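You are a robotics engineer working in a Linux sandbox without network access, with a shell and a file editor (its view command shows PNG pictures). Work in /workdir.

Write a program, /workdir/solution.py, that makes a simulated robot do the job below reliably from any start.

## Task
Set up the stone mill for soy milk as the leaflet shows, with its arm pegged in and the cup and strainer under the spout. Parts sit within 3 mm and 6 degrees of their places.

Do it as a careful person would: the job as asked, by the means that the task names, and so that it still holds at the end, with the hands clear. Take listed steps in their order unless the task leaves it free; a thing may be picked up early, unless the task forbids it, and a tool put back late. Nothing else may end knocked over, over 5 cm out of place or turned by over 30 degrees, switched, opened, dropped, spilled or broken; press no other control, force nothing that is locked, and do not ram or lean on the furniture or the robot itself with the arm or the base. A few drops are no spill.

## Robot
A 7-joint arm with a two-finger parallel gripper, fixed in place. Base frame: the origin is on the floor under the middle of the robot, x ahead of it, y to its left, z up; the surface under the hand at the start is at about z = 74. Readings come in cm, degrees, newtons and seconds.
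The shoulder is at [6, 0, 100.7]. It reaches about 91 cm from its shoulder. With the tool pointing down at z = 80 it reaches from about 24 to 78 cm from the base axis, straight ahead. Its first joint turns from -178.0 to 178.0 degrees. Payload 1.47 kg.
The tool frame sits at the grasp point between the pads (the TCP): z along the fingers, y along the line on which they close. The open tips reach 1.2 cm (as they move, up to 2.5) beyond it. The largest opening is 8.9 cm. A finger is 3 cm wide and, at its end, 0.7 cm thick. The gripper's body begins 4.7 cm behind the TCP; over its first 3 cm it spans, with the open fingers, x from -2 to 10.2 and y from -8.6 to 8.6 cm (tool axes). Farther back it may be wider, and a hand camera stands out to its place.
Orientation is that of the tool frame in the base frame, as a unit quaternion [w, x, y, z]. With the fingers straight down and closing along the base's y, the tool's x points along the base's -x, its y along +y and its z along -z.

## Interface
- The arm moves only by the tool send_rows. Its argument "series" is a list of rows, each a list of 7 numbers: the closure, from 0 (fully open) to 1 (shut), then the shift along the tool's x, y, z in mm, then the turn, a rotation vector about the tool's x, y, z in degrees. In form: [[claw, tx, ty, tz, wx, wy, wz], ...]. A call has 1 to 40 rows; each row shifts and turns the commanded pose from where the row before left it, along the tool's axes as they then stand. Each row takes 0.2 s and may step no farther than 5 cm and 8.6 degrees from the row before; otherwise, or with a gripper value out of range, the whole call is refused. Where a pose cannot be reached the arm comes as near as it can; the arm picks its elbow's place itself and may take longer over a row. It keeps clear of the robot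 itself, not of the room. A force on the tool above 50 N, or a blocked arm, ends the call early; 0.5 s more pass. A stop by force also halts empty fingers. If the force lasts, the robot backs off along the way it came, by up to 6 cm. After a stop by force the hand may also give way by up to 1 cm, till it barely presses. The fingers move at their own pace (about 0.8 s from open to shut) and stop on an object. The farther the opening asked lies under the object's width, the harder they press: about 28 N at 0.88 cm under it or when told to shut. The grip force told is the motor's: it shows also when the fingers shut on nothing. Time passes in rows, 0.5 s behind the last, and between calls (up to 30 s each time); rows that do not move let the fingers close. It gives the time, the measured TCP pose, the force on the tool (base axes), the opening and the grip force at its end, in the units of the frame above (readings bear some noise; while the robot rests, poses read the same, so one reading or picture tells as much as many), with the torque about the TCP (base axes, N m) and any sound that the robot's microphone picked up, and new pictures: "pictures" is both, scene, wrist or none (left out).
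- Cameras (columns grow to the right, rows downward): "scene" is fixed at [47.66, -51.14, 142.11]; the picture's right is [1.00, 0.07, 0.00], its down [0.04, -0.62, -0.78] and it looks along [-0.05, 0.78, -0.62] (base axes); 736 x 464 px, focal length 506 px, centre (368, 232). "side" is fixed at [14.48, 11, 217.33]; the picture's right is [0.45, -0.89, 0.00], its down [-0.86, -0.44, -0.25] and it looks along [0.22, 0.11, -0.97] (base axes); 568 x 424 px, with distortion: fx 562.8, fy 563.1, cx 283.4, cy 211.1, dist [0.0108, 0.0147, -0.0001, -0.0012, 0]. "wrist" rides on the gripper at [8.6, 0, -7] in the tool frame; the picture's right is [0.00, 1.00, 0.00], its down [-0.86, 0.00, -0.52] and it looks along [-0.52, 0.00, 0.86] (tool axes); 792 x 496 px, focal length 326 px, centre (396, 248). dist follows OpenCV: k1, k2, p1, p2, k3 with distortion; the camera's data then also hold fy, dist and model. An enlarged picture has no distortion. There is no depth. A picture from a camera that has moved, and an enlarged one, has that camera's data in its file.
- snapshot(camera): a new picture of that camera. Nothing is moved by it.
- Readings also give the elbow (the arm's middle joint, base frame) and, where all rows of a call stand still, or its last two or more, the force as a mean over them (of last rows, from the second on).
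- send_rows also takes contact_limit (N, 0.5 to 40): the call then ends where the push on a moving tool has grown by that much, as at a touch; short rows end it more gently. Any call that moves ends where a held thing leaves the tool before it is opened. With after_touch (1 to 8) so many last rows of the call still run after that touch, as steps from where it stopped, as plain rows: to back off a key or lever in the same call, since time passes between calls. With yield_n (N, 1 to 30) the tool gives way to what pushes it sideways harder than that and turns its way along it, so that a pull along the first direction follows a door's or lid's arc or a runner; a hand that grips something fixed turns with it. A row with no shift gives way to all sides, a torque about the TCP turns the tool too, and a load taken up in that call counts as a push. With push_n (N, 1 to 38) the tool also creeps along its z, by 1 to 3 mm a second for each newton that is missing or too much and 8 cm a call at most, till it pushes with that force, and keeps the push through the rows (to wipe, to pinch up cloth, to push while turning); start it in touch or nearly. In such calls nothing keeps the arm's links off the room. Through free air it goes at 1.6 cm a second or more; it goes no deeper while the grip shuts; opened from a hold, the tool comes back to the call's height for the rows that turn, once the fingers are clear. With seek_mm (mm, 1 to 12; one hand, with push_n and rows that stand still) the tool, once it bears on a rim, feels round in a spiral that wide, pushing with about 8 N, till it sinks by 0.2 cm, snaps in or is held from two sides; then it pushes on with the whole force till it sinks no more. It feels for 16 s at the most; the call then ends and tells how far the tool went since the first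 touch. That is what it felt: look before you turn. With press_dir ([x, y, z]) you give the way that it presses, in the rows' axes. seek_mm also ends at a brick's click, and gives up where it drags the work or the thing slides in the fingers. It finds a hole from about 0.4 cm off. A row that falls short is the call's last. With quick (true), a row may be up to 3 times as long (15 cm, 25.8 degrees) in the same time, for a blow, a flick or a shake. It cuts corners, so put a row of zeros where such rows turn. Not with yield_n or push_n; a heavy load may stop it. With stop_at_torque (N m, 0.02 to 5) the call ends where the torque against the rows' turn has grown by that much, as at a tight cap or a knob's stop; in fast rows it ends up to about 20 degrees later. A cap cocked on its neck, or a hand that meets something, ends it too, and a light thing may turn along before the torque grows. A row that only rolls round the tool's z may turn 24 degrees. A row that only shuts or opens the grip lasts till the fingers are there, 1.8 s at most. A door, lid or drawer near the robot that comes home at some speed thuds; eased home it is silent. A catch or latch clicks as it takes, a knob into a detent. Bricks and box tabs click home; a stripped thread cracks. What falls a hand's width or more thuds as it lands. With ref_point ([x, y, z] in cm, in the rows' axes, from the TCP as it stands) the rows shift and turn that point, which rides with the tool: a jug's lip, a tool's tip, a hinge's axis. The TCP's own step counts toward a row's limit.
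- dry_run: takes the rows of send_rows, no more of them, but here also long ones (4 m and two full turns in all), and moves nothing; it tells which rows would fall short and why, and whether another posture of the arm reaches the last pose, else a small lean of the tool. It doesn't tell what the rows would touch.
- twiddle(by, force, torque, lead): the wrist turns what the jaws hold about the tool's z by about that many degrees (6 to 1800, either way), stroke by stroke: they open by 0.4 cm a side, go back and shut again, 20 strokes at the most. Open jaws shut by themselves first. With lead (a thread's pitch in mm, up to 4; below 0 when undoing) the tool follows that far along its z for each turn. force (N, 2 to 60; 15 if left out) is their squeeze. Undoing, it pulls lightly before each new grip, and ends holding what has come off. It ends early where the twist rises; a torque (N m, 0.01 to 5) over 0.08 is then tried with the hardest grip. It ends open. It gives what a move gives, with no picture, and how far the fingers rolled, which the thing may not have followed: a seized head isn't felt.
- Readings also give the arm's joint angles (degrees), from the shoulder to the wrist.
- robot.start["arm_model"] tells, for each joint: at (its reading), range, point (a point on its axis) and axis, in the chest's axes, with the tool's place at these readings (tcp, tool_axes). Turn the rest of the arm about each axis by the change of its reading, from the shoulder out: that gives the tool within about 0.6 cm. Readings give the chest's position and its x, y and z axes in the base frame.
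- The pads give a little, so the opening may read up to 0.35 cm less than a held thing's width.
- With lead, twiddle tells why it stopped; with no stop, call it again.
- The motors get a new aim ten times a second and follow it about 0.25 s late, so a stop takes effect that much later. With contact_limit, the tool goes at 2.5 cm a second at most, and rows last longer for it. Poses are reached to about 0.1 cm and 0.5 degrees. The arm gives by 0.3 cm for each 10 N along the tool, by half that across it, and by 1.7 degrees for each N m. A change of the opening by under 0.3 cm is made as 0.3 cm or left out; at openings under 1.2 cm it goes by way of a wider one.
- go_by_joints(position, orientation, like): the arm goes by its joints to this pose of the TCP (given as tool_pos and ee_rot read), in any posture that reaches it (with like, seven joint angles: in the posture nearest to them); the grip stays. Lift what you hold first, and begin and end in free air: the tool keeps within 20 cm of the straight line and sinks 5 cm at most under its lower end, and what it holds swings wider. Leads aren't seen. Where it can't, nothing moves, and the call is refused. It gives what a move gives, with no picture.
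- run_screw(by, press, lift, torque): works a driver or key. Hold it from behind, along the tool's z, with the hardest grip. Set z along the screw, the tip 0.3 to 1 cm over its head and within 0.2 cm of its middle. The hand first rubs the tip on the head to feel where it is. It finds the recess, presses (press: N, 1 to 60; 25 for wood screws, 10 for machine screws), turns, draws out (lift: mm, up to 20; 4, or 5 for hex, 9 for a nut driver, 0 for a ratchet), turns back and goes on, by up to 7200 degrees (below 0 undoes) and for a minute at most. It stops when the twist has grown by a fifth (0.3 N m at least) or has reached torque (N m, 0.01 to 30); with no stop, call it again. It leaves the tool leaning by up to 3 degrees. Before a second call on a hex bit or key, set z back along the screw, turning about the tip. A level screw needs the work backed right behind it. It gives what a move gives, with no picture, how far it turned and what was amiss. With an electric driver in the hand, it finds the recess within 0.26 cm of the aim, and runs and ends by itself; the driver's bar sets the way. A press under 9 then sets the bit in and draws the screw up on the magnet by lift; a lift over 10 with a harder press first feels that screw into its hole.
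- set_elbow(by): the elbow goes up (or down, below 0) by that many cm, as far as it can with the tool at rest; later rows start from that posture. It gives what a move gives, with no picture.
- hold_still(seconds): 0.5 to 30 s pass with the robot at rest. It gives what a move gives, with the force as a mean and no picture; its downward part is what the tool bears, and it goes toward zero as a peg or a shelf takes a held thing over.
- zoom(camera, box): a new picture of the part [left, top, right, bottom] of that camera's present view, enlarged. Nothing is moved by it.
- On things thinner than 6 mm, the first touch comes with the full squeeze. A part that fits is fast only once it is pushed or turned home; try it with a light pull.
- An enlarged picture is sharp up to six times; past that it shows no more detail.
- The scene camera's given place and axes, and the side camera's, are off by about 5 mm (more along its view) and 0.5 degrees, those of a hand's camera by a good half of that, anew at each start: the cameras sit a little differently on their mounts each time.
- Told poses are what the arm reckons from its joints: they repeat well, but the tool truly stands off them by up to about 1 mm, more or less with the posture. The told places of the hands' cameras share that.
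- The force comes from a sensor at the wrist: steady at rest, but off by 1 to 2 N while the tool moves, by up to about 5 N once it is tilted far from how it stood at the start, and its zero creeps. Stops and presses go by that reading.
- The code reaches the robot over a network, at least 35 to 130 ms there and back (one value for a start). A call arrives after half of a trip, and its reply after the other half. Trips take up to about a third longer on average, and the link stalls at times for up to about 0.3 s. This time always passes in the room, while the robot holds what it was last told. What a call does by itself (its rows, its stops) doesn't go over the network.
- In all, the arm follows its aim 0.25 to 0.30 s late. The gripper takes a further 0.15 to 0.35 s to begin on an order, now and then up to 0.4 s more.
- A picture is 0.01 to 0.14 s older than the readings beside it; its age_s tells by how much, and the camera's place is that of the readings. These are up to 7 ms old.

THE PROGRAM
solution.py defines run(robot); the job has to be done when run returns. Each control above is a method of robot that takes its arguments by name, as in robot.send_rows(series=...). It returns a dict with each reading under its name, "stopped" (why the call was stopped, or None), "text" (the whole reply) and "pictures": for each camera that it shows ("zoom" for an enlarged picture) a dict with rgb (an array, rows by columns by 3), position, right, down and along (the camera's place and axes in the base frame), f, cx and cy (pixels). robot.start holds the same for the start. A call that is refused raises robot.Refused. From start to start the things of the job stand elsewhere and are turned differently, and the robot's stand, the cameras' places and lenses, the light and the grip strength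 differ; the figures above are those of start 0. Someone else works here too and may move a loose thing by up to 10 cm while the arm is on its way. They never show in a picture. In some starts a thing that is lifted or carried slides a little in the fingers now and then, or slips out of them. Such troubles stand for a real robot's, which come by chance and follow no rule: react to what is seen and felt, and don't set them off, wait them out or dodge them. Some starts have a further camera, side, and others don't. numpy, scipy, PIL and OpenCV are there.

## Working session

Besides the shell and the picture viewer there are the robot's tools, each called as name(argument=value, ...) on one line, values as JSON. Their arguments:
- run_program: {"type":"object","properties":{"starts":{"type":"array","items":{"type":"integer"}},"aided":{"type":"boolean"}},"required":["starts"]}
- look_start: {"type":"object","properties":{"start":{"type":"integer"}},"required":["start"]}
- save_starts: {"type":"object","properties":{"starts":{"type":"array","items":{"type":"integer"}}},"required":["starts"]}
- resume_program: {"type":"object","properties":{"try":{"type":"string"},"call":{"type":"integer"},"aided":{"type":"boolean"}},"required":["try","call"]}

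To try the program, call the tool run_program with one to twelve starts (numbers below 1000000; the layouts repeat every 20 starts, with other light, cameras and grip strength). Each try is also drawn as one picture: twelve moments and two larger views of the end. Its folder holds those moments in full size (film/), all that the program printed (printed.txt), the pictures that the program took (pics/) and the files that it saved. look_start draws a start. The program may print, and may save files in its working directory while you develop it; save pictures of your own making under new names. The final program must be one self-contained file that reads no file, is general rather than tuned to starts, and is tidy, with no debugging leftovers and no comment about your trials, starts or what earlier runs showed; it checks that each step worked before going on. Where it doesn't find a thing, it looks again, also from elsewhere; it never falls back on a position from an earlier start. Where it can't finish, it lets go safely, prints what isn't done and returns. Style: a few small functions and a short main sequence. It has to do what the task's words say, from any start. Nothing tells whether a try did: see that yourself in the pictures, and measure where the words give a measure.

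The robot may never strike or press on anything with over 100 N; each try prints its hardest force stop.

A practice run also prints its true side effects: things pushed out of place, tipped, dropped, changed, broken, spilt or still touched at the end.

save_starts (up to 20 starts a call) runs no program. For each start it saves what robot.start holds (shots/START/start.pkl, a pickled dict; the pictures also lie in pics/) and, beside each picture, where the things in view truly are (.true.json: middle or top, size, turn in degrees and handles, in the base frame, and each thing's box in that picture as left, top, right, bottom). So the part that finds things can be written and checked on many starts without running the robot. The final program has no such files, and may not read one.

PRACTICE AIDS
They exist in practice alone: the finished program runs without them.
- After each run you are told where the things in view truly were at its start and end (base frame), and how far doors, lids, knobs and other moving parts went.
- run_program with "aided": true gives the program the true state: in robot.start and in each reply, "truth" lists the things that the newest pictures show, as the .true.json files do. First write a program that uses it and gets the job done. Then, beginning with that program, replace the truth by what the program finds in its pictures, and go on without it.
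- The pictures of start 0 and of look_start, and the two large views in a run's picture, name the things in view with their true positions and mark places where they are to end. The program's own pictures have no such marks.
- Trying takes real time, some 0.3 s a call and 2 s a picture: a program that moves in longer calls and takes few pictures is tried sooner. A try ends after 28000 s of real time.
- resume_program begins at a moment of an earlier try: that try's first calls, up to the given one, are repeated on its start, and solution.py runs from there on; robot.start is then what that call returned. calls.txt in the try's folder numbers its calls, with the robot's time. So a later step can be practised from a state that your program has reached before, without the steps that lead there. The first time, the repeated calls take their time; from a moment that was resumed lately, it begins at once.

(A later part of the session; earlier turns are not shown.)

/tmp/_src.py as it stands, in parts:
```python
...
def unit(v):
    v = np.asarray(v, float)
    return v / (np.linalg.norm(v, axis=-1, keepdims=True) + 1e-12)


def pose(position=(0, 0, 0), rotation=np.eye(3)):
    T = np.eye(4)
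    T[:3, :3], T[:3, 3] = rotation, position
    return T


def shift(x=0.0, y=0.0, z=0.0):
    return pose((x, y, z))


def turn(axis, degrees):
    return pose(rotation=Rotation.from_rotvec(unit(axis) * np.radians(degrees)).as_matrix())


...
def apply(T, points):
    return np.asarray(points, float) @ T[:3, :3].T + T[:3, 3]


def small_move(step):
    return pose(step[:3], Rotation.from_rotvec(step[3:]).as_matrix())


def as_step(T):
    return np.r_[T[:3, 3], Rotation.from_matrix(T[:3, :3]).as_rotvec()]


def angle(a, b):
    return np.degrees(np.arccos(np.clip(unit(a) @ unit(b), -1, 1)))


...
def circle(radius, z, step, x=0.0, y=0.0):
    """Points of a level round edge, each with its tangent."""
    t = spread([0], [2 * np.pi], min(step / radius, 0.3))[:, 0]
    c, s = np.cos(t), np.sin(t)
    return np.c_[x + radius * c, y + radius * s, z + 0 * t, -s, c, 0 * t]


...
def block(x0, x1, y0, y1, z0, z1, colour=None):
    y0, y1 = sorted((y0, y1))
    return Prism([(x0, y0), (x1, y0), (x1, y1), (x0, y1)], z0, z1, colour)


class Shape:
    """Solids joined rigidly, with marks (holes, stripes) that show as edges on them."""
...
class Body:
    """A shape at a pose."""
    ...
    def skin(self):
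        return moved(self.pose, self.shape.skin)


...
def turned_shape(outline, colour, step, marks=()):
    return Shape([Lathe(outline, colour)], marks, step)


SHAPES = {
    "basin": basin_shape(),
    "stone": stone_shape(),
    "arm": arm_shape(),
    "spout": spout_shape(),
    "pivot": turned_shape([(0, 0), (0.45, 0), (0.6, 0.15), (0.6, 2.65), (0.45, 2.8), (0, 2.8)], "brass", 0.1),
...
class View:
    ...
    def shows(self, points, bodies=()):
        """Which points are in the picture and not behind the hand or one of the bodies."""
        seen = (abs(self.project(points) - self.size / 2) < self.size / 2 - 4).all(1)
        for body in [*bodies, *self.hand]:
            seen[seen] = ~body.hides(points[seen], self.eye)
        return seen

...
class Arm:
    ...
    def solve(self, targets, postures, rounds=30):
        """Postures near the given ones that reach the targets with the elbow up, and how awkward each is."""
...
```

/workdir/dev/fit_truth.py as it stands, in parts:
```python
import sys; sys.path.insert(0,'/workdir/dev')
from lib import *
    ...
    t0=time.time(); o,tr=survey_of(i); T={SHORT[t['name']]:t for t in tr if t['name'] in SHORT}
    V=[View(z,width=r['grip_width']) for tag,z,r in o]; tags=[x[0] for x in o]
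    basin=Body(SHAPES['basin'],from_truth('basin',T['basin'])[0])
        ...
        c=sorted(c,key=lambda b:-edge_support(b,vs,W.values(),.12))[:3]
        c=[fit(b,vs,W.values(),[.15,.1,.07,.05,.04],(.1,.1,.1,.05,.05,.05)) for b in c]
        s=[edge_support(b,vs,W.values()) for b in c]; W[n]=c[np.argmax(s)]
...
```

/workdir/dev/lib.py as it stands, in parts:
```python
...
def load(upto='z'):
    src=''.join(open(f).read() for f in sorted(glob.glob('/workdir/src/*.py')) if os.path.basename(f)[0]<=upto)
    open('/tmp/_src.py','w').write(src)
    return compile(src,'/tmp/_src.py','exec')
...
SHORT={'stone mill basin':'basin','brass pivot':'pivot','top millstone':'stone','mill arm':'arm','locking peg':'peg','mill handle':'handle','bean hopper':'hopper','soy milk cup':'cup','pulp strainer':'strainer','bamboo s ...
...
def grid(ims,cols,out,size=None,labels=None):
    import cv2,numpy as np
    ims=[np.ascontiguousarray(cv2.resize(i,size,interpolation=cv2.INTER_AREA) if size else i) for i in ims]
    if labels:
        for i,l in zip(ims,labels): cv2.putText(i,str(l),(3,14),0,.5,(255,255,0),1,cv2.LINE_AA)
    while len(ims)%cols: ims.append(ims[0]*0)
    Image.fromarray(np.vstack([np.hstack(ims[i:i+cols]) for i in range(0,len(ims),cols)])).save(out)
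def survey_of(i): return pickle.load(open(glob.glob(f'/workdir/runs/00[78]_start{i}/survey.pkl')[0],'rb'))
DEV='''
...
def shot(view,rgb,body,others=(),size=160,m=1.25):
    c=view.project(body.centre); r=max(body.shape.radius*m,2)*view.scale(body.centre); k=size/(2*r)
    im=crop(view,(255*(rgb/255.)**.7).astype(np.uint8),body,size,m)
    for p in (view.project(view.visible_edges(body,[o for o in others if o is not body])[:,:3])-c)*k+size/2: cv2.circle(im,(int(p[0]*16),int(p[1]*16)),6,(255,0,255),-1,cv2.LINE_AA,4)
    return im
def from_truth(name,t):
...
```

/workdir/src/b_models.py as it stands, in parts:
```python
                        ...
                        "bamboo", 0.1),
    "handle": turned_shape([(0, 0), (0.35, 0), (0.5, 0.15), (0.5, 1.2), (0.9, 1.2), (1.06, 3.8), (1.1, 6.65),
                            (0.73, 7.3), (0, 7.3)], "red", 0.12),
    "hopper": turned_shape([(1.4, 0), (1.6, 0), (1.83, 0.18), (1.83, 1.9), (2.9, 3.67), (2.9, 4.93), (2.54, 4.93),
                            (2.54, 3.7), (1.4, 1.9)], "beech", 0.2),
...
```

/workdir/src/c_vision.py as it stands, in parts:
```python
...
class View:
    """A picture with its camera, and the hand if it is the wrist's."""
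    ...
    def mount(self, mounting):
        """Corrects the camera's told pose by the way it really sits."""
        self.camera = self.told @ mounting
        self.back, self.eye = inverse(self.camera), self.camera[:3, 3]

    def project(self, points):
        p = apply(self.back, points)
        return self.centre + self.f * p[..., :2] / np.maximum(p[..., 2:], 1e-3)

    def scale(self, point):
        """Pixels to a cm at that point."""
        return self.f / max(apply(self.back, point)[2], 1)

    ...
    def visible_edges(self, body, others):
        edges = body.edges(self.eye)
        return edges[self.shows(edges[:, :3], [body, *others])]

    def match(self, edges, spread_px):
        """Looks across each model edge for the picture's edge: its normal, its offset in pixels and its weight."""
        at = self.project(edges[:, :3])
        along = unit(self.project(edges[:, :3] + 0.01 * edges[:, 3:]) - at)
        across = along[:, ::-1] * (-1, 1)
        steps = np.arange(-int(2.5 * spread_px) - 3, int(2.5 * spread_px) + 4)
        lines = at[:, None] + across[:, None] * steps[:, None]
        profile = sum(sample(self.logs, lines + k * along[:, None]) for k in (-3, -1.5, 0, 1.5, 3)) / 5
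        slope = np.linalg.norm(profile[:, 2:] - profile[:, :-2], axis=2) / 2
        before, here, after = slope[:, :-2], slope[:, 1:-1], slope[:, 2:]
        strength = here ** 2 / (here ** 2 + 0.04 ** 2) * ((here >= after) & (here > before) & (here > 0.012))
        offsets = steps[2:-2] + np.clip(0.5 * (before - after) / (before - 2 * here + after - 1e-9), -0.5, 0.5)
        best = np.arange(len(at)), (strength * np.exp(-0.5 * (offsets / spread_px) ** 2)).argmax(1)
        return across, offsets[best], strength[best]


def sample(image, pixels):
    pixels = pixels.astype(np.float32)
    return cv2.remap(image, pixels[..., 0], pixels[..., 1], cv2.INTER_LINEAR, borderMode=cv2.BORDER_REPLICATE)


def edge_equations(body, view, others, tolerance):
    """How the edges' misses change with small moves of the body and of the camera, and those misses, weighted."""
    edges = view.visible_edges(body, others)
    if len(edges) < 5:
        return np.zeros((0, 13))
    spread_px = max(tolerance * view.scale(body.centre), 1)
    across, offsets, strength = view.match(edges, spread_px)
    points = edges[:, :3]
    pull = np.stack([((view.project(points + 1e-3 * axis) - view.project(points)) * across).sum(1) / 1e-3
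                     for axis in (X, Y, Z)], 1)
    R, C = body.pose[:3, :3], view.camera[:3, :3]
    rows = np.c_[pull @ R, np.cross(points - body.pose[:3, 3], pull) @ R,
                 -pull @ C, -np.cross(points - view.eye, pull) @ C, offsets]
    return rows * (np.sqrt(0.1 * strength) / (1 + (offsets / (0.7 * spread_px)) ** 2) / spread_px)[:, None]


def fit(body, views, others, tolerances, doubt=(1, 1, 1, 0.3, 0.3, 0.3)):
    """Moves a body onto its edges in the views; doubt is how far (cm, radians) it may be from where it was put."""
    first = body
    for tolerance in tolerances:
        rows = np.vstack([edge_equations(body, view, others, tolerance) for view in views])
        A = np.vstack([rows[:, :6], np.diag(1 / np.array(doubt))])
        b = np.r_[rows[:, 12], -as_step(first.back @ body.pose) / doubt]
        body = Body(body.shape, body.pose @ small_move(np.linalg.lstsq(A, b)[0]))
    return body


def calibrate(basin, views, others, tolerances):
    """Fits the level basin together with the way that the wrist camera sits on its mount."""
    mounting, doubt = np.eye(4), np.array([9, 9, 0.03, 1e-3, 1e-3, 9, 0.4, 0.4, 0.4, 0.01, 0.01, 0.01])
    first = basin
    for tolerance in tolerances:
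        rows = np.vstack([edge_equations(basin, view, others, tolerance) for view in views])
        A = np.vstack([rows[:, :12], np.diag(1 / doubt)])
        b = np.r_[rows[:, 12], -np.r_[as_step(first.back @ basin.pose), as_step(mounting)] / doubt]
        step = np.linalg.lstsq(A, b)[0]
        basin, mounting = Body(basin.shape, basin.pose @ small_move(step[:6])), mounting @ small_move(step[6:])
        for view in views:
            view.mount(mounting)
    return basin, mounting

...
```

```bash
cd /workdir && python3 - <<'E'
s=open('src/c_vision.py').read()
a=s.index("    def match(self"); b=s.index("def sample(")
s=s[:a]+'''    def profiles(self, edges, reach):
        """Looks across each model edge, reach pixels either way: its normal, and where and how strong edges are."""
        at = self.project(edges[:, :3])
        along = unit(self.project(edges[:, :3] + 0.01 * edges[:, 3:]) - at)
        across = along[:, ::-1] * (-1, 1)
        steps = np.arange(-reach - 2, reach + 3)
        lines = at[:, None] + across[:, None] * steps[:, None]
        profile = sum(sample(self.logs, lines + k * along[:, None]) for k in (-3, -1.5, 0, 1.5, 3)) / 5
        slope = np.linalg.norm(profile[:, 2:] - profile[:, :-2], axis=2) / 2
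        before, here, after = slope[:, :-2], slope[:, 1:-1], slope[:, 2:]
        strength = here ** 2 / (here ** 2 + 0.04 ** 2) * ((here >= after) & (here > before) & (here > 0.012))
        offsets = steps[2:-2] + np.clip(0.5 * (before - after) / (before - 2 * here + after - 1e-9), -0.5, 0.5)
        return across, offsets, strength

    def match(self, edges, blur):
        """Pairs model edges with the picture's, after a vote on their common shift: normals, offsets and weights."""
        reach = int(3 * blur) + 2
        across, offsets, strength = self.profiles(edges, reach)
        shifts = np.mgrid[-2:2:17j, -2:2:17j].reshape(2, -1)
        shifts = shifts[:, np.hypot(*shifts) <= 2]
        expected = blur * across @ shifts
        smooth = cv2.GaussianBlur(strength, (2 * reach + 1, 1), 0.5 + blur / 6)
        votes = np.take_along_axis(smooth, np.round(expected).astype(int) + reach, 1).sum(0)
        expected = expected[:, [(votes * bell(np.hypot(*shifts), 3)).argmax()]]
        weights = strength * bell(offsets - expected, 0.5 + blur / 2)
        best = np.arange(len(edges)), weights.argmax(1)
        return across, offsets[best], weights[best]


def bell(x, width):
    return np.exp(-0.5 * (x / width) ** 2)


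'''+s[b:s.index("def edge_equations")]+'''def edge_equations(body, view, others, tolerance):
    """A row for each edge point: how it moves with the body (6) and with the camera (6), its miss, its weight."""
    edges = view.visible_edges(body, others)
    if len(edges) < 5:
        return np.zeros((0, 14))
    blur = max(tolerance * view.scale(body.centre), 1)
    across, offsets, weights = view.match(edges, blur)
    points = edges[:, :3]
    pull = np.stack([((view.project(points + 1e-3 * axis) - view.project(points)) * across).sum(1) / 1e-3
                     for axis in (X, Y, Z)], 1)
    R, C = body.pose[:3, :3], view.camera[:3, :3]
    rows = np.c_[pull @ R, np.cross(points - body.pose[:3, 3], pull) @ R,
                 -pull @ C, -np.cross(points - view.eye, pull) @ C, offsets]
    return np.c_[rows / (0.5 + blur / 2), weights]


def robust_step(rows, strayed, doubt):
    """The step that explains most of the misses, held back by how far the unknowns have strayed already."""
    A, misses, weights = rows[:, :len(doubt)], rows[:, 12], 0.1 * rows[:, 13]
    trust, firm = weights, 1 / np.square(doubt)
    for _ in range(5):
        step = np.linalg.solve(A.T * trust @ A + np.diag(firm), A.T * trust @ misses - firm * strayed)
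        trust = weights / (1 + (misses - A @ step) ** 2) ** 2
    return step


def fit(body, views, others, tolerances, doubt=(1, 1, 1, 0.3, 0.3, 0.3)):
    """Moves a body onto its edges in the views; doubt is how far (cm, radians) it may be from where it was put."""
    first = body
    for tolerance in tolerances:
        rows = np.vstack([edge_equations(body, view, others, tolerance) for view in views])
        body = Body(body.shape, body.pose @ small_move(robust_step(rows, as_step(first.back @ body.pose), doubt)))
    return body


def calibrate(basin, views, others):
    """Fits the level basin together with the way that the wrist camera sits on its mount."""
    first, mounting = basin, np.eye(4)
    doubt = (9, 9, 0.03, 1e-3, 1e-3, 9, 0.4, 0.4, 0.4, 0.01, 0.01, 0.01)
    for tolerance in np.geomspace(0.6, 0.04, 14):
        rows = np.vstack([edge_equations(basin, view, others, tolerance) for view in views])
        step = robust_step(rows, np.r_[as_step(first.back @ basin.pose), as_step(mounting)], doubt)
        basin, mounting = Body(basin.shape, basin.pose @ small_move(step[:6])), mounting @ small_move(step[6:])
        for view in views:
            view.mount(mounting)
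    return basin, mounting


def edge_support(body, views, others, tolerance=0.04):
    """The share of the body's visible edges that the views bear out."""
    support = [0.0]
    for view in views:
        edges = view.visible_edges(body, others)
        if len(edges):
            blur = max(tolerance * view.scale(body.centre), 0.8)
            _, offsets, strength = view.profiles(edges, int(2 * blur) + 1)
            support += list((strength * bell(offsets, blur)).max(1))
    return np.mean(support)
'''
open('src/c_vision.py','w').write(s)
E
cat > /tmp/t1.py <<'E'
import sys; sys.path.insert(0,'/workdir/dev')
from lib import *
exec(load()); exec(DEV)
for i in map(int,sys.argv[1:]):
    o,tr=survey_of(i); T={SHORT[t['name']]:t for t in tr if t['name'] in SHORT}; s=f'{i}'
    for use,off in((('basin',),np.eye(4)),(('basin','over'),np.eye(4)),(('basin','over'),shift(.7,-.5)@turn(Z,4))):
        V=[View(z,width=r['grip_width']) for tag,z,r in o if tag in use]
        basin=Body(SHAPES['basin'],from_truth('basin',T['basin'])[0]@off)
        b,cal=calibrate(basin,V,[])
        s+=f' | {edge_support(b,V,[]):.2f} '+' '.join(f'{x:5.2f}' for x in as_step(cal)*[1,1,1,57.3,57.3,57.3])
    print(s)
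E
time (python3 /tmp/t1.py 0 1 2 3 4 5 6 7 8 9 > /tmp/o1 & python3 /tmp/t1.py 10 11 12 13 14 15 16 17 18 19 > /tmp/o2; wait); cat /tmp/o1 /tmp/o2
```

```text
0 | 0.56  0.04  0.22 -0.33  0.00  0.04 -0.17 | 0.56  0.09  0.23 -0.33  0.03 -0.10  0.06 | 0.49  0.07  0.23 -0.33  0.03 -0.08  0.08
1 | 0.71 -0.16  0.15 -0.58 -0.02  0.03 -0.20 | 0.69 -0.16  0.15 -0.58 -0.02  0.04 -0.26 | 0.58 -0.16  0.17 -0.58  0.02  0.03 -0.25
2 | 0.60 -0.28 -0.18 -0.56  0.33 -0.26 -0.15 | 0.59 -0.28 -0.17 -0.58  0.33 -0.25 -0.26 | 0.49 -0.27 -0.18 -0.57  0.32 -0.25 -0.27
3 | 0.71  0.02  0.08 -0.19 -0.13  0.25 -0.34 | 0.68  0.05  0.09 -0.19 -0.11  0.18 -0.22 | 0.59 -0.01  0.08 -0.20 -0.14  0.28 -0.19
4 | 0.66 -0.03  0.37 -0.64  0.00 -0.18 -0.01 | 0.63  0.01  0.46 -0.60  0.15 -0.22 -0.09 | 0.63  0.01  0.45 -0.60  0.15 -0.22 -0.09
5 | 0.69 -0.14  0.07 -0.32 -0.16  0.07 -0.04 | 0.67 -0.16  0.07 -0.32 -0.16  0.11 -0.09 | 0.56 -0.17  0.05 -0.31 -0.19  0.12 -0.06
6 | 0.67  0.10 -0.48 -0.28 -0.28 -0.07  0.03 | 0.66 -0.01 -0.53 -0.29 -0.36  0.21 -0.40 | 0.66 -0.01 -0.53 -0.29 -0.36  0.21 -0.40
7 | 0.69  0.20 -0.05  0.09  0.25  0.05 -0.07 | 0.67  0.21 -0.04  0.09  0.27  0.05 -0.13 | 0.56  0.21 -0.08  0.09  0.21  0.04 -0.12
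8 | 0.65 -0.10  0.01 -0.93 -0.17  0.25  0.00 | 0.64 -0.05 -0.00 -0.93 -0.20  0.16  0.12 | 0.64 -0.05 -0.00 -0.93 -0.20  0.16  0.12
9 | 0.66  0.13 -0.17  0.38  0.15 -0.02 -0.29 | 0.62  0.20 -0.12  0.40  0.25 -0.13 -0.34 | 0.53  0.22 -0.12  0.40  0.24 -0.16 -0.34
10 | 0.62 -0.21  0.33  0.57  0.12  0.09 -0.28 | 0.60 -0.18  0.31  0.57  0.08  0.05 -0.32 | 0.51 -0.18  0.23  0.57 -0.06  0.05 -0.31
11 | 0.71  0.05  0.00 -0.38  0.11  0.27 -0.21 | 0.67  0.13 -0.00 -0.37  0.10  0.14 -0.19 | 0.57  0.13  0.02 -0.36  0.15  0.14 -0.21
12 | 0.71  0.10 -0.10  0.09 -0.09  0.17  0.08 | 0.67  0.13 -0.09  0.09 -0.09  0.10  0.13 | 0.61  0.12 -0.08  0.09 -0.07  0.12  0.13
13 | 0.66  0.32  0.09 -0.06 -0.10  0.06 -0.09 | 0.64  0.34  0.08 -0.05 -0.10  0.11 -0.42 | 0.53  0.35  0.03 -0.06 -0.21  0.09 -0.40
14 | 0.67 -0.29  0.05 -0.01  0.07  0.51 -0.35 | 0.66 -0.25  0.03 -0.01  0.03  0.36 -0.03 | 0.56 -0.26  0.03 -0.00  0.04  0.39 -0.03
15 | 0.71  0.00 -0.14 -0.04 -0.23 -0.02 -0.17 | 0.68 -0.04 -0.12 -0.04 -0.19  0.06 -0.25 | 0.58 -0.05 -0.09 -0.04 -0.13  0.09 -0.26
16 | 0.61 -0.08  0.03  0.66  0.11  0.32 -0.04 | 0.59 -0.09  0.01  0.66  0.07  0.35 -0.16 | 0.51 -0.07  0.03  0.66  0.10  0.34 -0.19
17 | 0.71 -0.12 -0.12 -0.67  0.08  0.27  0.01 | 0.67 -0.07 -0.15 -0.67  0.04  0.16  0.11 | 0.67 -0.07 -0.15 -0.67  0.04  0.16  0.11
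18 | 0.69 -0.01 -0.08 -0.23 -0.07 -0.15  0.09 | 0.65 -0.01 -0.07 -0.23 -0.06 -0.13  0.01 | 0.56 -0.00 -0.08 -0.24 -0.08 -0.13  0.01
19 | 0.67  0.16  0.27  0.32 -0.38  0.12 -0.17 | 0.63  0.23  0.28  0.30 -0.37  0.03 -0.25 | 0.55  0.21  0.27  0.28 -0.40  0.05 -0.23
real	0m35.756s
user	1m9.532s
sys	0m0.288s
```

```bash
cd /workdir && sed -i "s/calibrate(basin,\[v for v,t in zip(V,tags) if t=='basin'\],\[\],.*)/calibrate(basin,[v for v,t in zip(V,tags) if t in('basin','over')],[])/; s/\[.15,.1,.07,.05,.04\],(.1,.1,.1,.05,.05,.05)/[.2,.15,.1,.07,.05,.04],(.2,.2,.2,.05,.05,.05)/" dev/fit_truth.py && (python3 dev/fit_truth.py 0 1 2 3 4 5 6 7 8 9 > /tmp/o1 & python3 dev/fit_truth.py 10 11 12 13 14 15 16 17 18 19 > /tmp/o2; wait; cat /tmp/o1 /tmp/o2 | grep -v cal | sed 's/\[ */[/g; s/  */ /g')
cat > /tmp/t1.py <<'E'
import sys; sys.path.insert(0,'/workdir/dev')
from lib import *
exec(load()); exec(DEV)
ims=[]
for i in range(20):
    o,tr=survey_of(i); cal,W=pickle.load(open(f'dev/gt{i}.pkl','rb')); W={n:Body(SHAPES[n],T) for n,T in W.items()}
    for n,b in W.items():
        if abs(b.pose[2,2])>.995 and n not in('handle',): continue
        tag='basin' if n=='basin' else 'left' if n in'stone handle arm pivot peg' else 'right'
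        _,z,r=[x for x in o if x[0]==tag][0]; v=View(z,cal,r['grip_width'])
        ims.append(shot(v,z['rgb'],b,W.values(),140,1.1))
grid(ims,11,'/tmp/a.png')
E
python3 /tmp/t1.py
```

```text
 stone 0.46 [0 0 1] handle 0.53 [0 1 1] arm 0.63 [-1 0 0] pivot 0.50 [-1 0 1] peg 0.44 [-1 0 1] cup 0.54 [1 0 1] strainer 0.72 [0 -1 0] hopper 0.58 [0 0 -1] spout 0.72 [-1 -1 -1]
 stone 0.66 [0 0 0] handle 0.62 [1 0 0] arm 0.77 [1 0 1] pivot 0.62 [0 0 1] peg 0.78 [0 0 1] cup 0.64 [0 0 1] strainer 0.83 [0 1 1] hopper 0.55 [0 0 1] spout 0.72 [0 0 1]
 stone 0.53 [0 0 -1] handle 0.39 [-1 0 0] arm 0.60 [1 0 -1] pivot 0.55 [0 0 0] peg 0.70 [0 0 0] cup 0.57 [1 0 2] strainer 0.73 [0 1 0] hopper 0.59 [1 1 0] spout 0.75 [1 1 1]
 stone 0.59 [0 1 -1] handle 0.60 [1 1 1] arm 0.71 [1 1 1] pivot 0.71 [1 1 0] peg 0.73 [1 1 1] cup 0.72 [0 1 1] strainer 0.84 [1 1 0] hopper 0.70 [0 1 0] spout 0.78 [0 1 1]
 stone 0.56 [0 0 0] handle 0.65 [0 -1 0] arm 0.70 [1 0 1] pivot 0.62 [0 0 0] peg 0.56 [1 -1 1] cup 0.55 [0 1 2] strainer 0.70 [0 1 2] hopper 0.54 [-1 1 2] spout 0.62 [0 0 2]
 stone 0.63 [0 2 -2] handle 0.70 [0 2 0] arm 0.81 [0 2 -1] pivot 0.71 [0 1 0] peg 0.60 [0 2 -1] cup 0.66 [1 1 -1] strainer 0.83 [1 1 -1] hopper 0.56 [1 2 0] spout 0.81 [1 2 0]
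 stone 0.59 [-1 1 1] handle 0.65 [-1 2 0] arm 0.76 [-1 1 1] pivot 0.69 [-1 2 1] peg 0.66 [-1 2 1] cup 0.54 [0 2 1] strainer 0.82 [0 1 0] hopper 0.72 [0 2 0] spout 0.76 [0 2 0]
 stone 0.61 [-2 2 0] handle 0.58 [-1 2 1] arm 0.67 [-2 2 1] pivot 0.60 [-1 1 1] peg 0.67 [-1 1 1] cup 0.67 [0 1 1] strainer 0.80 [-1 1 1] hopper 0.66 [0 1 1] spout 0.74 [-1 1 2]
 stone 0.56 [1 -1 -1] handle 0.66 [1 0 0] arm 0.63 [1 -1 -1] pivot 0.60 [1 -1 0] peg 0.47 [1 -1 1] cup 0.68 [0 -1 0] strainer 0.79 [1 -1 0] hopper 0.60 [1 -1 0] spout 0.76 [1 -1 0]
 stone 0.48 [-2 -1 1] handle 0.57 [-2 -2 0] arm 0.53 [-1 -1 1] pivot 0.51 [-1 -2 1] peg 0.55 [-2 -2 1] cup 0.58 [0 -1 0] strainer 0.81 [0 -1 -1] hopper 0.64 [0 0 0] spout 0.72 [0 -1 -1]
 stone 0.55 [-1 -1 -1] handle 0.36 [-1 -1 0] arm 0.60 [-1 0 -1] pivot 0.54 [-2 0 0] peg 0.63 [-2 -1 0] cup 0.55 [-1 -2 1] strainer 0.77 [-1 -1 0] hopper 0.47 [-1 -2 0] spout 0.77 [-1 -1 1]
 stone 0.65 [2 1 -1] handle 0.62 [1 1 -1] arm 0.64 [2 1 0] pivot 0.69 [1 2 0] peg 0.74 [2 1 0] cup 0.63 [2 0 1] strainer 0.83 [1 1 0] hopper 0.67 [1 0 1] spout 0.77 [2 0 1]
 stone 0.65 [0 0 -1] handle 0.46 [0 2 -1] arm 0.78 [-1 1 -1] pivot 0.73 [0 1 0] peg 0.69 [-1 1 0] cup 0.70 [0 1 1] strainer 0.84 [0 1 0] hopper 0.69 [0 1 1] spout 0.78 [0 1 1]
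 stone 0.57 [2 -1 -1] handle 0.63 [2 0 1] arm 0.72 [1 0 -1] pivot 0.68 [1 0 0] peg 0.48 [2 -1 0] cup 0.68 [2 -1 1] strainer 0.84 [2 -1 1] hopper 0.70 [2 -1 1] spout 0.79 [2 0 1]
 stone 0.60 [-1 1 -1] handle 0.47 [-2 1 1] arm 0.71 [-1 1 0] pivot 0.61 [-2 1 0] peg 0.67 [-2 1 0] cup 0.61 [-1 0 1] strainer 0.76 [-1 1 0] hopper 0.67 [-1 1 0] spout 0.70 [-1 1 1]
 stone 0.62 [0 0 0] handle 0.62 [0 1 0] arm 0.76 [1 1 0] pivot 0.62 [0 1 -1] peg 0.68 [0 1 0] cup 0.63 [0 1 0] strainer 0.82 [0 1 0] hopper 0.67 [0 1 1] spout 0.79 [0 1 1]
 stone 0.56 [1 2 0] handle 0.63 [0 2 1] arm 0.65 [1 1 -1] pivot 0.54 [1 2 1] peg 0.53 [1 1 0] cup 0.54 [0 1 0] strainer 0.71 [0 1 0] hopper 0.58 [0 1 0] spout 0.69 [0 0 0]
 stone 0.65 [1 1 0] handle 0.67 [1 1 0] arm 0.79 [0 1 0] pivot 0.71 [1 1 0] peg 0.68 [0 1 0] cup 0.72 [0 2 1] strainer 0.86 [1 1 0] hopper 0.74 [1 1 1] spout 0.80 [1 2 1]
 stone 0.61 [-1 1 -1] handle 0.42 [-1 2 -1] arm 0.77 [0 1 -1] pivot 0.63 [0 1 -1] peg 0.56 [-1 0 -1] cup 0.64 [0 0 0] strainer 0.82 [0 0 0] hopper 0.72 [0 0 0] spout 0.71 [0 0 0]
 stone 0.59 [0 2 -1] handle 0.64 [0 2 0] arm 0.73 [0 2 0] pivot 0.66 [-1 2 0] peg 0.41 [-1 1 0] cup 0.54 [1 1 -1] strainer 0.72 [1 1 -1] hopper 0.57 [0 1 0] spout 0.73 [1 1 -2]
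```

View /tmp/a.png

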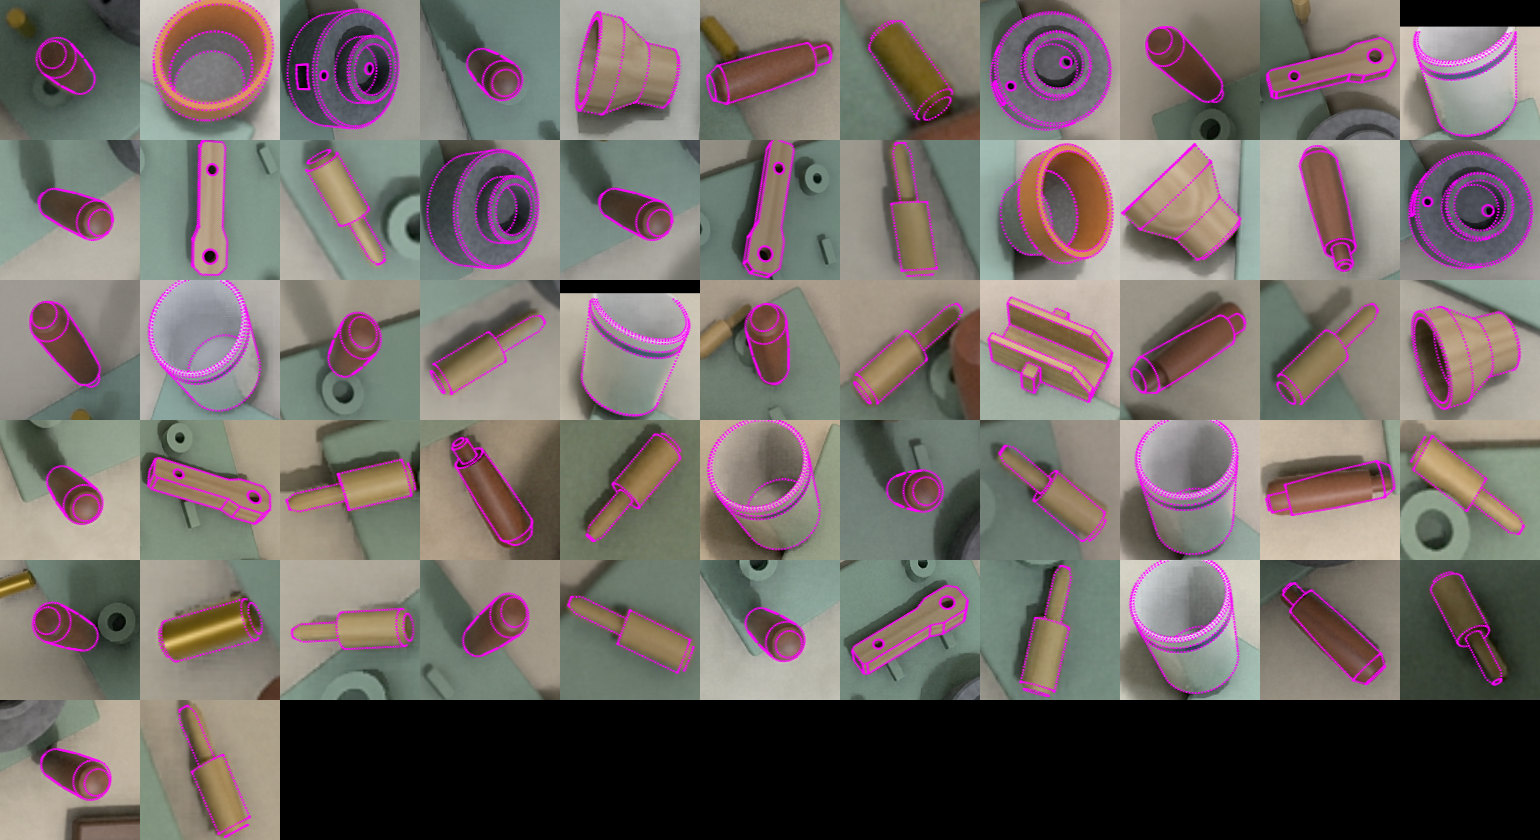

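```bash
cd /workdir && ls runs/004_start6/*handle*.pkl; cat > /tmp/t1.py <<'E'
import sys; sys.path.insert(0,'/workdir/dev')
from lib import *
exec(load()); exec(DEV)
ims=[]
def strip(v,rgb,b,L=(-.6,8),R=1.5):
    e=apply(b.back,v.eye); side=unit(np.cross(Z,e)); zs,rs=np.meshgrid(np.arange(*L,1/85),np.arange(-R,R,1/85))
    P=apply(b.pose,zs[...,None]*Z+rs[...,None]*side); im=sample((255*(rgb/255.)**.6).astype(np.uint8),v.project(P)).copy()
    for r,z in b.shape.solids[0][0].corners:
        for s in(1,-1): cv2.circle(im,(int((z-L[0])*85),int((s*r+R)*85)),2,(255,0,255),-1)
    cv2.putText(im,f'{angle(e-b.shape.centre,Z):.0f}',(3,14),0,.5,(255,255,0),1)
    return im
cal,W=pickle.load(open(f'dev/gt6.pkl','rb'))
V=[];R=[]
for f in sorted(glob.glob('runs/004_start6/*handle*.pkl')):
    z,r=pickle.load(open(f,'rb')); V.append(View(z,cal)); R.append(z['rgb'])
b=fit(Body(SHAPES['handle'],W['handle']),V,[],[.3,.2,.1,.05,.03])
ims=[strip(v,r,b) for v,r in zip(V,R)]
for i in (2,10,18):
    o,tr=survey_of(i); cal,W=pickle.load(open(f'dev/gt{i}.pkl','rb'))
    for _,z,r in [x for x in o if x[0]=='left'][:1]: ims.append(strip(View(z,cal),z['rgb'],Body(SHAPES['handle'],W['handle'])))
grid(ims,2,'/tmp/a.png')
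E
python3 /tmp/t1.py
```

```text
runs/004_start6/v09_handle.pkl
```

View /tmp/a.png

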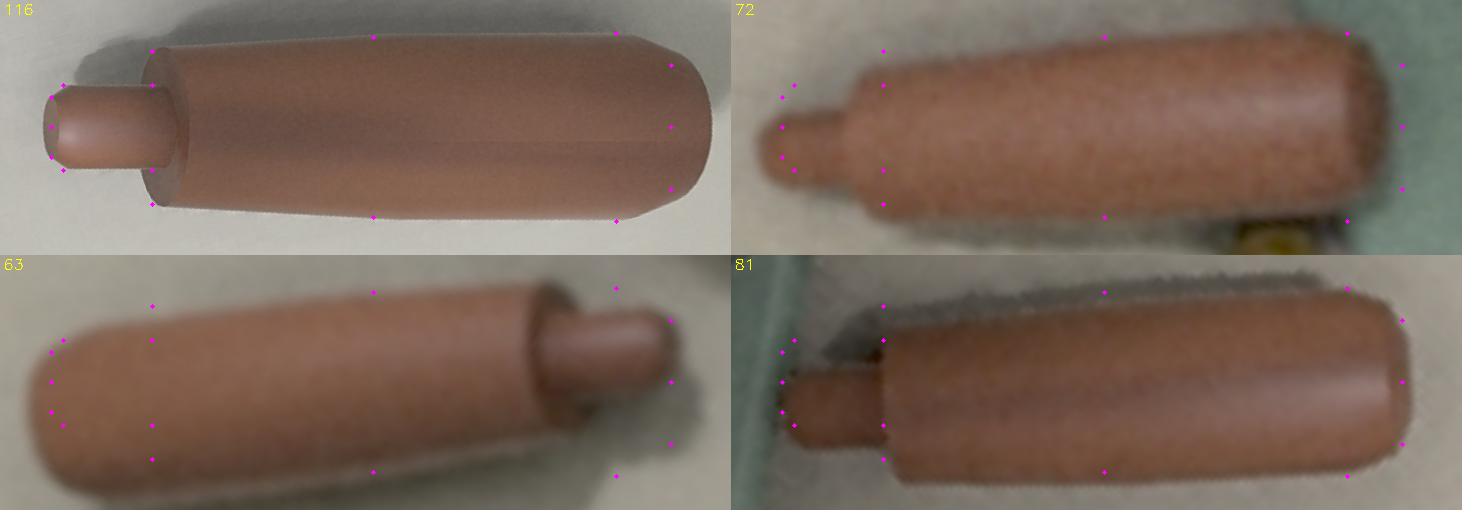

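```bash
cd /workdir && cat > /tmp/t1.py <<'E'
import sys; sys.path.insert(0,'/workdir/dev')
from lib import *
exec(load()); exec(DEV)
def mk(p):
    a,b,c,d,e,f,g,h,i=p
    return turned_shape([(0,0),(a,0),(b,c),(b,d),(e,d),(g,f),(g,h),(i,7.3),(0,7.3)],'red',.1)
p=np.array([.3,.5,.2,1.3,.92,4.0,1.09,6.8,.8])
cal,W=pickle.load(open(f'dev/gt6.pkl','rb'))
z,r=pickle.load(open('runs/004_start6/v09_handle.pkl','rb')); sets=[[[View(z,cal)],W['handle']]]
for i in (2,6,10,12,14,18):
    o,tr=survey_of(i); cal,W=pickle.load(open(f'dev/gt{i}.pkl','rb')); V=[View(z,cal) for t,z,r in o if t=='left']
    sh=mk(p); c=[fit(Body(sh,W['handle']@F),V,[],[.4,.3,.3,.2,.1,.05,.04]) for F in(np.eye(4),shift(z=7.3)@turn(X,180))]
    s=[edge_support(b,V,[]) for b in c]; print(i,np.round(s,2)); sets.append([V,c[np.argmax(s)].pose])
    W['handle']=sets[-1][1]; pickle.dump((cal,W),open(f'dev/gt{i}.pkl','wb'))
for it in range(12):
    sh=mk(p); H=np.eye(9)/.1**2; g=np.zeros(9)
    for S in sets:
        b=fit(Body(sh,S[1]),S[0],[],[.1,.05,.03] if it<3 else [.03]); S[1]=b.pose; A=[];R=[]
        for v in S[0]:
            e=b.edges(v.eye); ok=v.shows(e[:,:3],[b]); rows=edge_equations(b,v,[],.03); blur=max(.03*v.scale(b.centre),1); ac,off,w=v.match(e[ok],blur); J=[]
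            for k in range(9):
                e2=Body(mk(p+1e-6*np.eye(9)[k]),b.pose).edges(v.eye)
                J.append(((v.project(e2[ok,:3])-v.project(e[ok,:3]))*ac).sum(1)/1e-6/(.5+blur/2) if e2.shape==e.shape else 0*off)
            ww=np.sqrt(w*v.scale(b.centre)/30)/(1+rows[:,12]**2); A.append(np.c_[np.array(J).T,rows[:,:6]]*ww[:,None]); R.append(rows[:,12]*ww)
        A=np.vstack(A);R=np.concatenate(R); M=A.T@A+np.diag([0]*9+[1]*6); y=A.T@R; K=M[:9,9:]@np.linalg.inv(M[9:,9:])
        H+=M[:9,:9]-K@M[9:,:9]; g+=y[:9]-K@y[9:]
    p=p+np.linalg.solve(H,g)
print(p.round(3),[round(edge_support(Body(mk(p),S[1]),S[0],[]),2) for S in sets])
E
python3 /tmp/t1.py
```

```text
2 [0.51 0.36]
6 [0.67 0.39]
10 [0.44 0.42]
12 [0.69 0.43]
14 [0.45 0.44]
18 [0.66 0.42]
[0.346 0.485 0.183 1.301 0.927 4.007 1.077 6.725 0.629] [np.float64(0.78), np.float64(0.65), np.float64(0.73), np.float64(0.44), np.float64(0.73), np.float64(0.48), np.float64(0.69)]
```

```bash
cd /workdir && python3 - <<'E'
s=open('src/b_models.py').read()
a=s.index('    "handle": turned_shape'); b=s.index('    "hopper": turned')
s=s[:a]+'''    "handle": turned_shape([(0, 0), (0.33, 0), (0.49, 0.18), (0.49, 1.3), (0.92, 1.3), (1.08, 4), (1.08, 6.72),
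                            (0.65, 7.3), (0, 7.3)], "red", 0.12),
'''+s[b:]
open('src/b_models.py','w').write(s)
E
cat > dev/colours.py <<'E'
import sys; sys.path.insert(0,'/workdir/dev')
from lib import *
exec(load()); exec(DEV)
rng=np.random.default_rng(0); D=[]
def feat(l): return np.c_[l[:,0]-l[:,1],l[:,2]-l[:,1],l.mean(1)]
for i in range(20):
    o,tr=survey_of(i); cal,W=pickle.load(open(f'dev/gt{i}.pkl','rb')); W={n:Body(SHAPES[n],T) for n,T in W.items()}
    L=np.mean([W[n].centre for n in'stone handle arm pivot peg'.split()],0); R=np.mean([W[n].centre for n in'cup strainer hopper spout'.split()],0); tabs=[]
    for k,(tag,z,r) in enumerate(o):
        if tag=='full': continue
        v=View(z,cal,r['grip_width'])
        P=np.c_[(L+(R-L)*rng.uniform(-.2,1.2,(3000,1)))[:,:2]+rng.uniform(-10,10,(3000,2)),np.full(3000,74.)]
        P=P[v.shows(P,W.values())]; f=feat(sample(v.logs,v.project(P)[None])[0])
        # split table / mat by red-green
        t=np.percentile(f[:,0],80); m=f[:,0]<t-.18; tab=np.median(f[(abs(f[:,0]-t)<.07)],0); tabs.append(tab)
        D.append((i,k,tag,'table',f[~m])); D.append((i,k,tag,'mat',f[m]))
        allf=feat(v.logs[:300:4,::4].reshape(-1,3)); D.append((i,k,tag,'ref',np.r_[tab,np.percentile(allf[:,2],(50,75,90))]))
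        for n,b in W.items():
            if tag=='over' and n in('peg','pivot'): continue
            S=b.skin(); c=(S[:,3:]*unit(v.eye-S[:,:3])).sum(1); ok=(c>.3)&(rng.random(len(c))<c)
            ok[ok]=v.shows(S[ok,:3]+.02*S[ok,3:],W.values())
            if ok.sum()<5: continue
            f=feat(sample(v.logs,v.project(S[ok,:3])[None])[0])
            for col in set(b.shape.colours): D.append((i,k,tag,n+'.'+col,f[b.shape.colours[ok]==col]))
    print(i,np.mean(tabs,0).round(2),np.std(tabs,0).round(3))
pickle.dump(D,open('dev/colours.pkl','wb'))
E
python3 dev/colours.py; python3 -c "import matplotlib; print(matplotlib.__version__)"
```

```text
0 [ 0.03 -0.08  5.05] [0.002 0.008 0.057]
1 [-0.01 -0.06  4.94] [0.002 0.007 0.082]
2 [ 0.05 -0.11  5.01] [0.002 0.007 0.083]
3 [ 0.07 -0.1   5.08] [0.004 0.015 0.153]
4 [ 0.04 -0.08  5.09] [0.002 0.008 0.082]
5 [ 0.02 -0.07  5.  ] [0.003 0.009 0.142]
6 [ 0.01 -0.05  5.31] [0.001 0.008 0.093]
7 [ 0.03 -0.05  4.9 ] [0.001 0.008 0.143]
8 [ 0.05 -0.11  5.  ] [0.001 0.006 0.08 ]
9 [ 0.09 -0.11  5.07] [0.002 0.014 0.101]
10 [ 0.04 -0.1   4.96] [0.002 0.012 0.106]
11 [ 0.08 -0.16  5.03] [0.002 0.007 0.048]
12 [ 0.14 -0.23  4.92] [0.002 0.007 0.107]
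13 [ 0.08 -0.08  4.95] [0.003 0.013 0.13 ]
14 [ 0.1  -0.16  5.12] [0.002 0.008 0.094]
15 [ 0.05 -0.1   5.13] [0.002 0.009 0.081]
16 [ 0.07 -0.12  4.94] [0.002 0.007 0.069]
17 [ 0.01 -0.1   5.14] [0.001 0.006 0.056]
18 [ 0.06 -0.11  4.86] [0.002 0.007 0.093]
19 [ 0.08 -0.15  5.11] [0.002 0.008 0.062]Traceback (most recent call last):
  File "<string>", line 1, in <module>
    import matplotlib; print(matplotlib.__version__)
    ^^^^^^^^^^^^^^^^^
ModuleNotFoundError: No module named 'matplotlib'
```

```bash
cd /workdir && cat > /tmp/t1.py <<'E'
import sys; sys.path.insert(0,'/workdir/dev')
from lib import *
import numpy as np,cv2
D=pickle.load(open('dev/colours.pkl','rb'))
ref={}
for i,k,tag,n,f in D:
    if n=='ref': ref.setdefault(i,[]).append(f[:3])
ref={i:np.median(v,0) for i,v in ref.items()}
C={}
for i,k,tag,n,f in D:
    if n!='ref' and len(f): C.setdefault(n,[]).append(f-ref[i])
ims=[]
for n,v in C.items():
    f=np.vstack(v); print(n,len(f),np.median(f,0).round(2),f.std(0).round(2))
    im=np.zeros((200,400,3),np.uint8)
    for j,(a,b,rng) in enumerate(((1,0,[[-1.2,.4],[-.5,1.1]]),(2,0,[[-2.4,.8],[-.5,1.1]]))):
        H=np.histogram2d(f[:,a],f[:,b],200,rng)[0][::-1]; H=cv2.GaussianBlur(H,(0,0),.8); im[:,200*j:200*j+200]=(255*(H/H.max())**.35)[...,None]
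    im[:,62,2]=im[50,:,2]=im[:,262,2]=200; im[:,199:201]=90; im[-1]=90; im[:,-1]=200
    ims.append(im)
grid(ims,4,'/tmp/a.png',labels=list(C))
E
python3 /tmp/t1.py
```

```text
table 132784 [-0.   -0.   -0.01] [0.03 0.03 0.31]
mat 96961 [-0.23 -0.01 -0.23] [0.02 0.02 0.3 ]
basin.rosewood 103223 [ 0.17 -0.01 -0.84] [0.05 0.06 0.38]
basin.granite 165855 [-0.02  0.07 -0.33] [0.01 0.02 0.34]
stone.slate 117820 [-0.07  0.15 -0.73] [0.02 0.03 0.32]
handle.red 51202 [ 0.38 -0.16 -0.97] [0.1  0.06 0.25]
arm.beech 75096 [ 0.15 -0.18 -0.41] [0.04 0.04 0.32]
cup.china 70200 [-0.05  0.09 -0.22] [0.06 0.05 0.34]
hopper.beech 69408 [ 0.17 -0.2  -0.83] [0.07 0.08 0.51]
spout.bamboo 77615 [ 0.1  -0.22 -0.34] [0.05 0.13 0.39]
strainer.mesh 26091 [-0.01  0.08 -0.56] [0.1  0.07 0.37]
strainer.orange 31886 [ 0.45 -0.31 -0.73] [0.12 0.16 0.46]
peg.bamboo 14895 [ 0.12 -0.32 -0.54] [0.05 0.07 0.29]
pivot.brass 8600 [ 0.16 -0.77 -0.98] [0.1 0.2 0.3]
```

View /tmp/a.png

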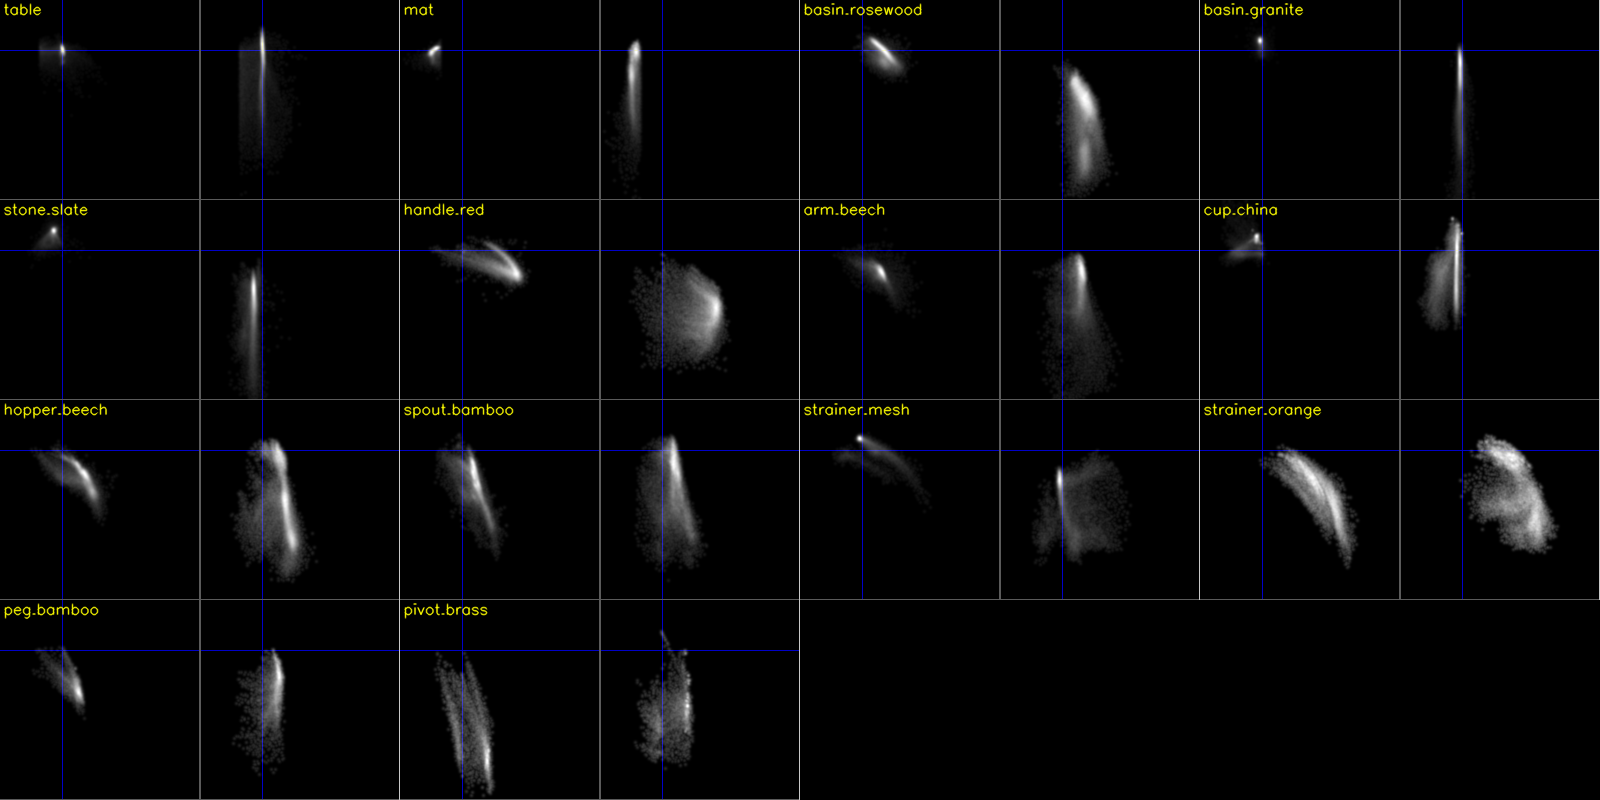

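```bash
cd /workdir && cat > /tmp/t1.py <<'E'
import sys; sys.path.insert(0,'/workdir/dev')
from lib import *
exec(load()); exec(DEV)
D=pickle.load(open('dev/colours.pkl','rb'))
ref={}
for i,k,tag,n,f in D:
    if n=='ref': ref.setdefault(i,[]).append(f[:3])
ref={i:np.median(v,0) for i,v in ref.items()}
C={}
for i,k,tag,n,f in D:
    if n!='ref' and len(f):
        f=f[np.random.default_rng(0).integers(0,len(f),200)]
        C.setdefault(n.split('.')[-1],[]).append((f-ref[i])[:,:2])
for n,v in C.items():
    f=np.vstack(v); m=np.median(f,0); S=np.cov(f.T)
    for _ in range(40):
        d=np.einsum('ij,jk,ik->i',f-m,np.linalg.inv(S),f-m); w=6/(4+d); m=w@f/w.sum(); S=(f-m).T*w@(f-m)/len(f)
    S+=np.eye(2)*.008**2; sd=np.sqrt(np.diag(S))
    print(f'"{n}": ({m[0]:.3f}, {m[1]:.3f}, {sd[0]:.3f}, {sd[1]:.3f}, {S[0,1]/sd.prod():.2f}),')
ims=[]
mat=Shape([block(-11.5,11.5,-9.5,9.5,0,1)],step=.5)
for i in range(20):
    o,tr=survey_of(i); cal,W=pickle.load(open(f'dev/gt{i}.pkl','rb'))
    V=[(View(z,cal),z['rgb']) for t,z,r in o if t=='left']; v,rgb=V[0]
    L=np.mean([W[n][:3,3] for n in'stone handle arm pivot peg'.split()],0)
    xs,ys=np.meshgrid(np.arange(-25,25,.1),np.arange(-25,25,.1)); P=np.stack([xs+L[0],ys+L[1],75+0*xs],-1)
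    m=np.max([(lambda l:(l[...,0]-l[...,1]<ref[i][0]-.15)&(l[...,2]-l[...,1]<ref[i][1]+.07))(sample(v.logs,v.project(P)))&v.shows(P.reshape(-1,3)).reshape(xs.shape) for v,_ in V],0).astype(np.uint8)
    m=cv2.morphologyEx(m,cv2.MORPH_OPEN,np.ones((9,9))); c=max(cv2.findContours(m,0,1)[0],key=cv2.contourArea); (cx,cy),(w,h),a=cv2.minAreaRect(c)
    if w<h: a+=90
    ex=W['strainer'][:3,3]-L
    if np.cos(np.radians(a))*ex[0]+np.sin(np.radians(a))*ex[1]<0: a+=180
    b=fit(Body(mat,shift(L[0]-25+cx/10,L[1]-25+cy/10,74)@turn(Z,a)),[v for v,_ in V],[],[.5,.3,.2,.1,.05],(1,1,.02,.001,.001,.1))
    W['left']=b.pose; pickle.dump(b.pose,open(f'dev/leftmat{i}.pkl','wb'))
    xs,ys=np.meshgrid(np.arange(-12,12,1/12),np.arange(10,-10,-1/12)); P=apply(b.pose,np.stack([xs,ys,2+0*xs],-1))
    ims.append(sample((255*(rgb/255.)**.7).astype(np.uint8),v.project(P)))
grid(ims,5,'/tmp/a.png',labels=range(20))
E
python3 /tmp/t1.py
```

```text
"table": (0.000, 0.000, 0.011, 0.019, -0.17),
"mat": (-0.228, -0.006, 0.020, 0.021, 0.56),
"rosewood": (0.169, -0.015, 0.043, 0.050, -0.76),
"granite": (-0.019, 0.070, 0.010, 0.017, -0.17),
"slate": (-0.070, 0.150, 0.013, 0.019, 0.16),
"red": (0.361, -0.149, 0.076, 0.053, -0.53),
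"beech": (0.157, -0.191, 0.039, 0.052, -0.76),
"china": (-0.055, 0.089, 0.033, 0.033, 0.66),
"bamboo": (0.103, -0.250, 0.034, 0.092, -0.64),
"mesh": (0.012, 0.071, 0.065, 0.043, -0.87),
"orange": (0.456, -0.312, 0.108, 0.137, -0.85),
"brass": (0.157, -0.771, 0.074, 0.152, -0.69),
```

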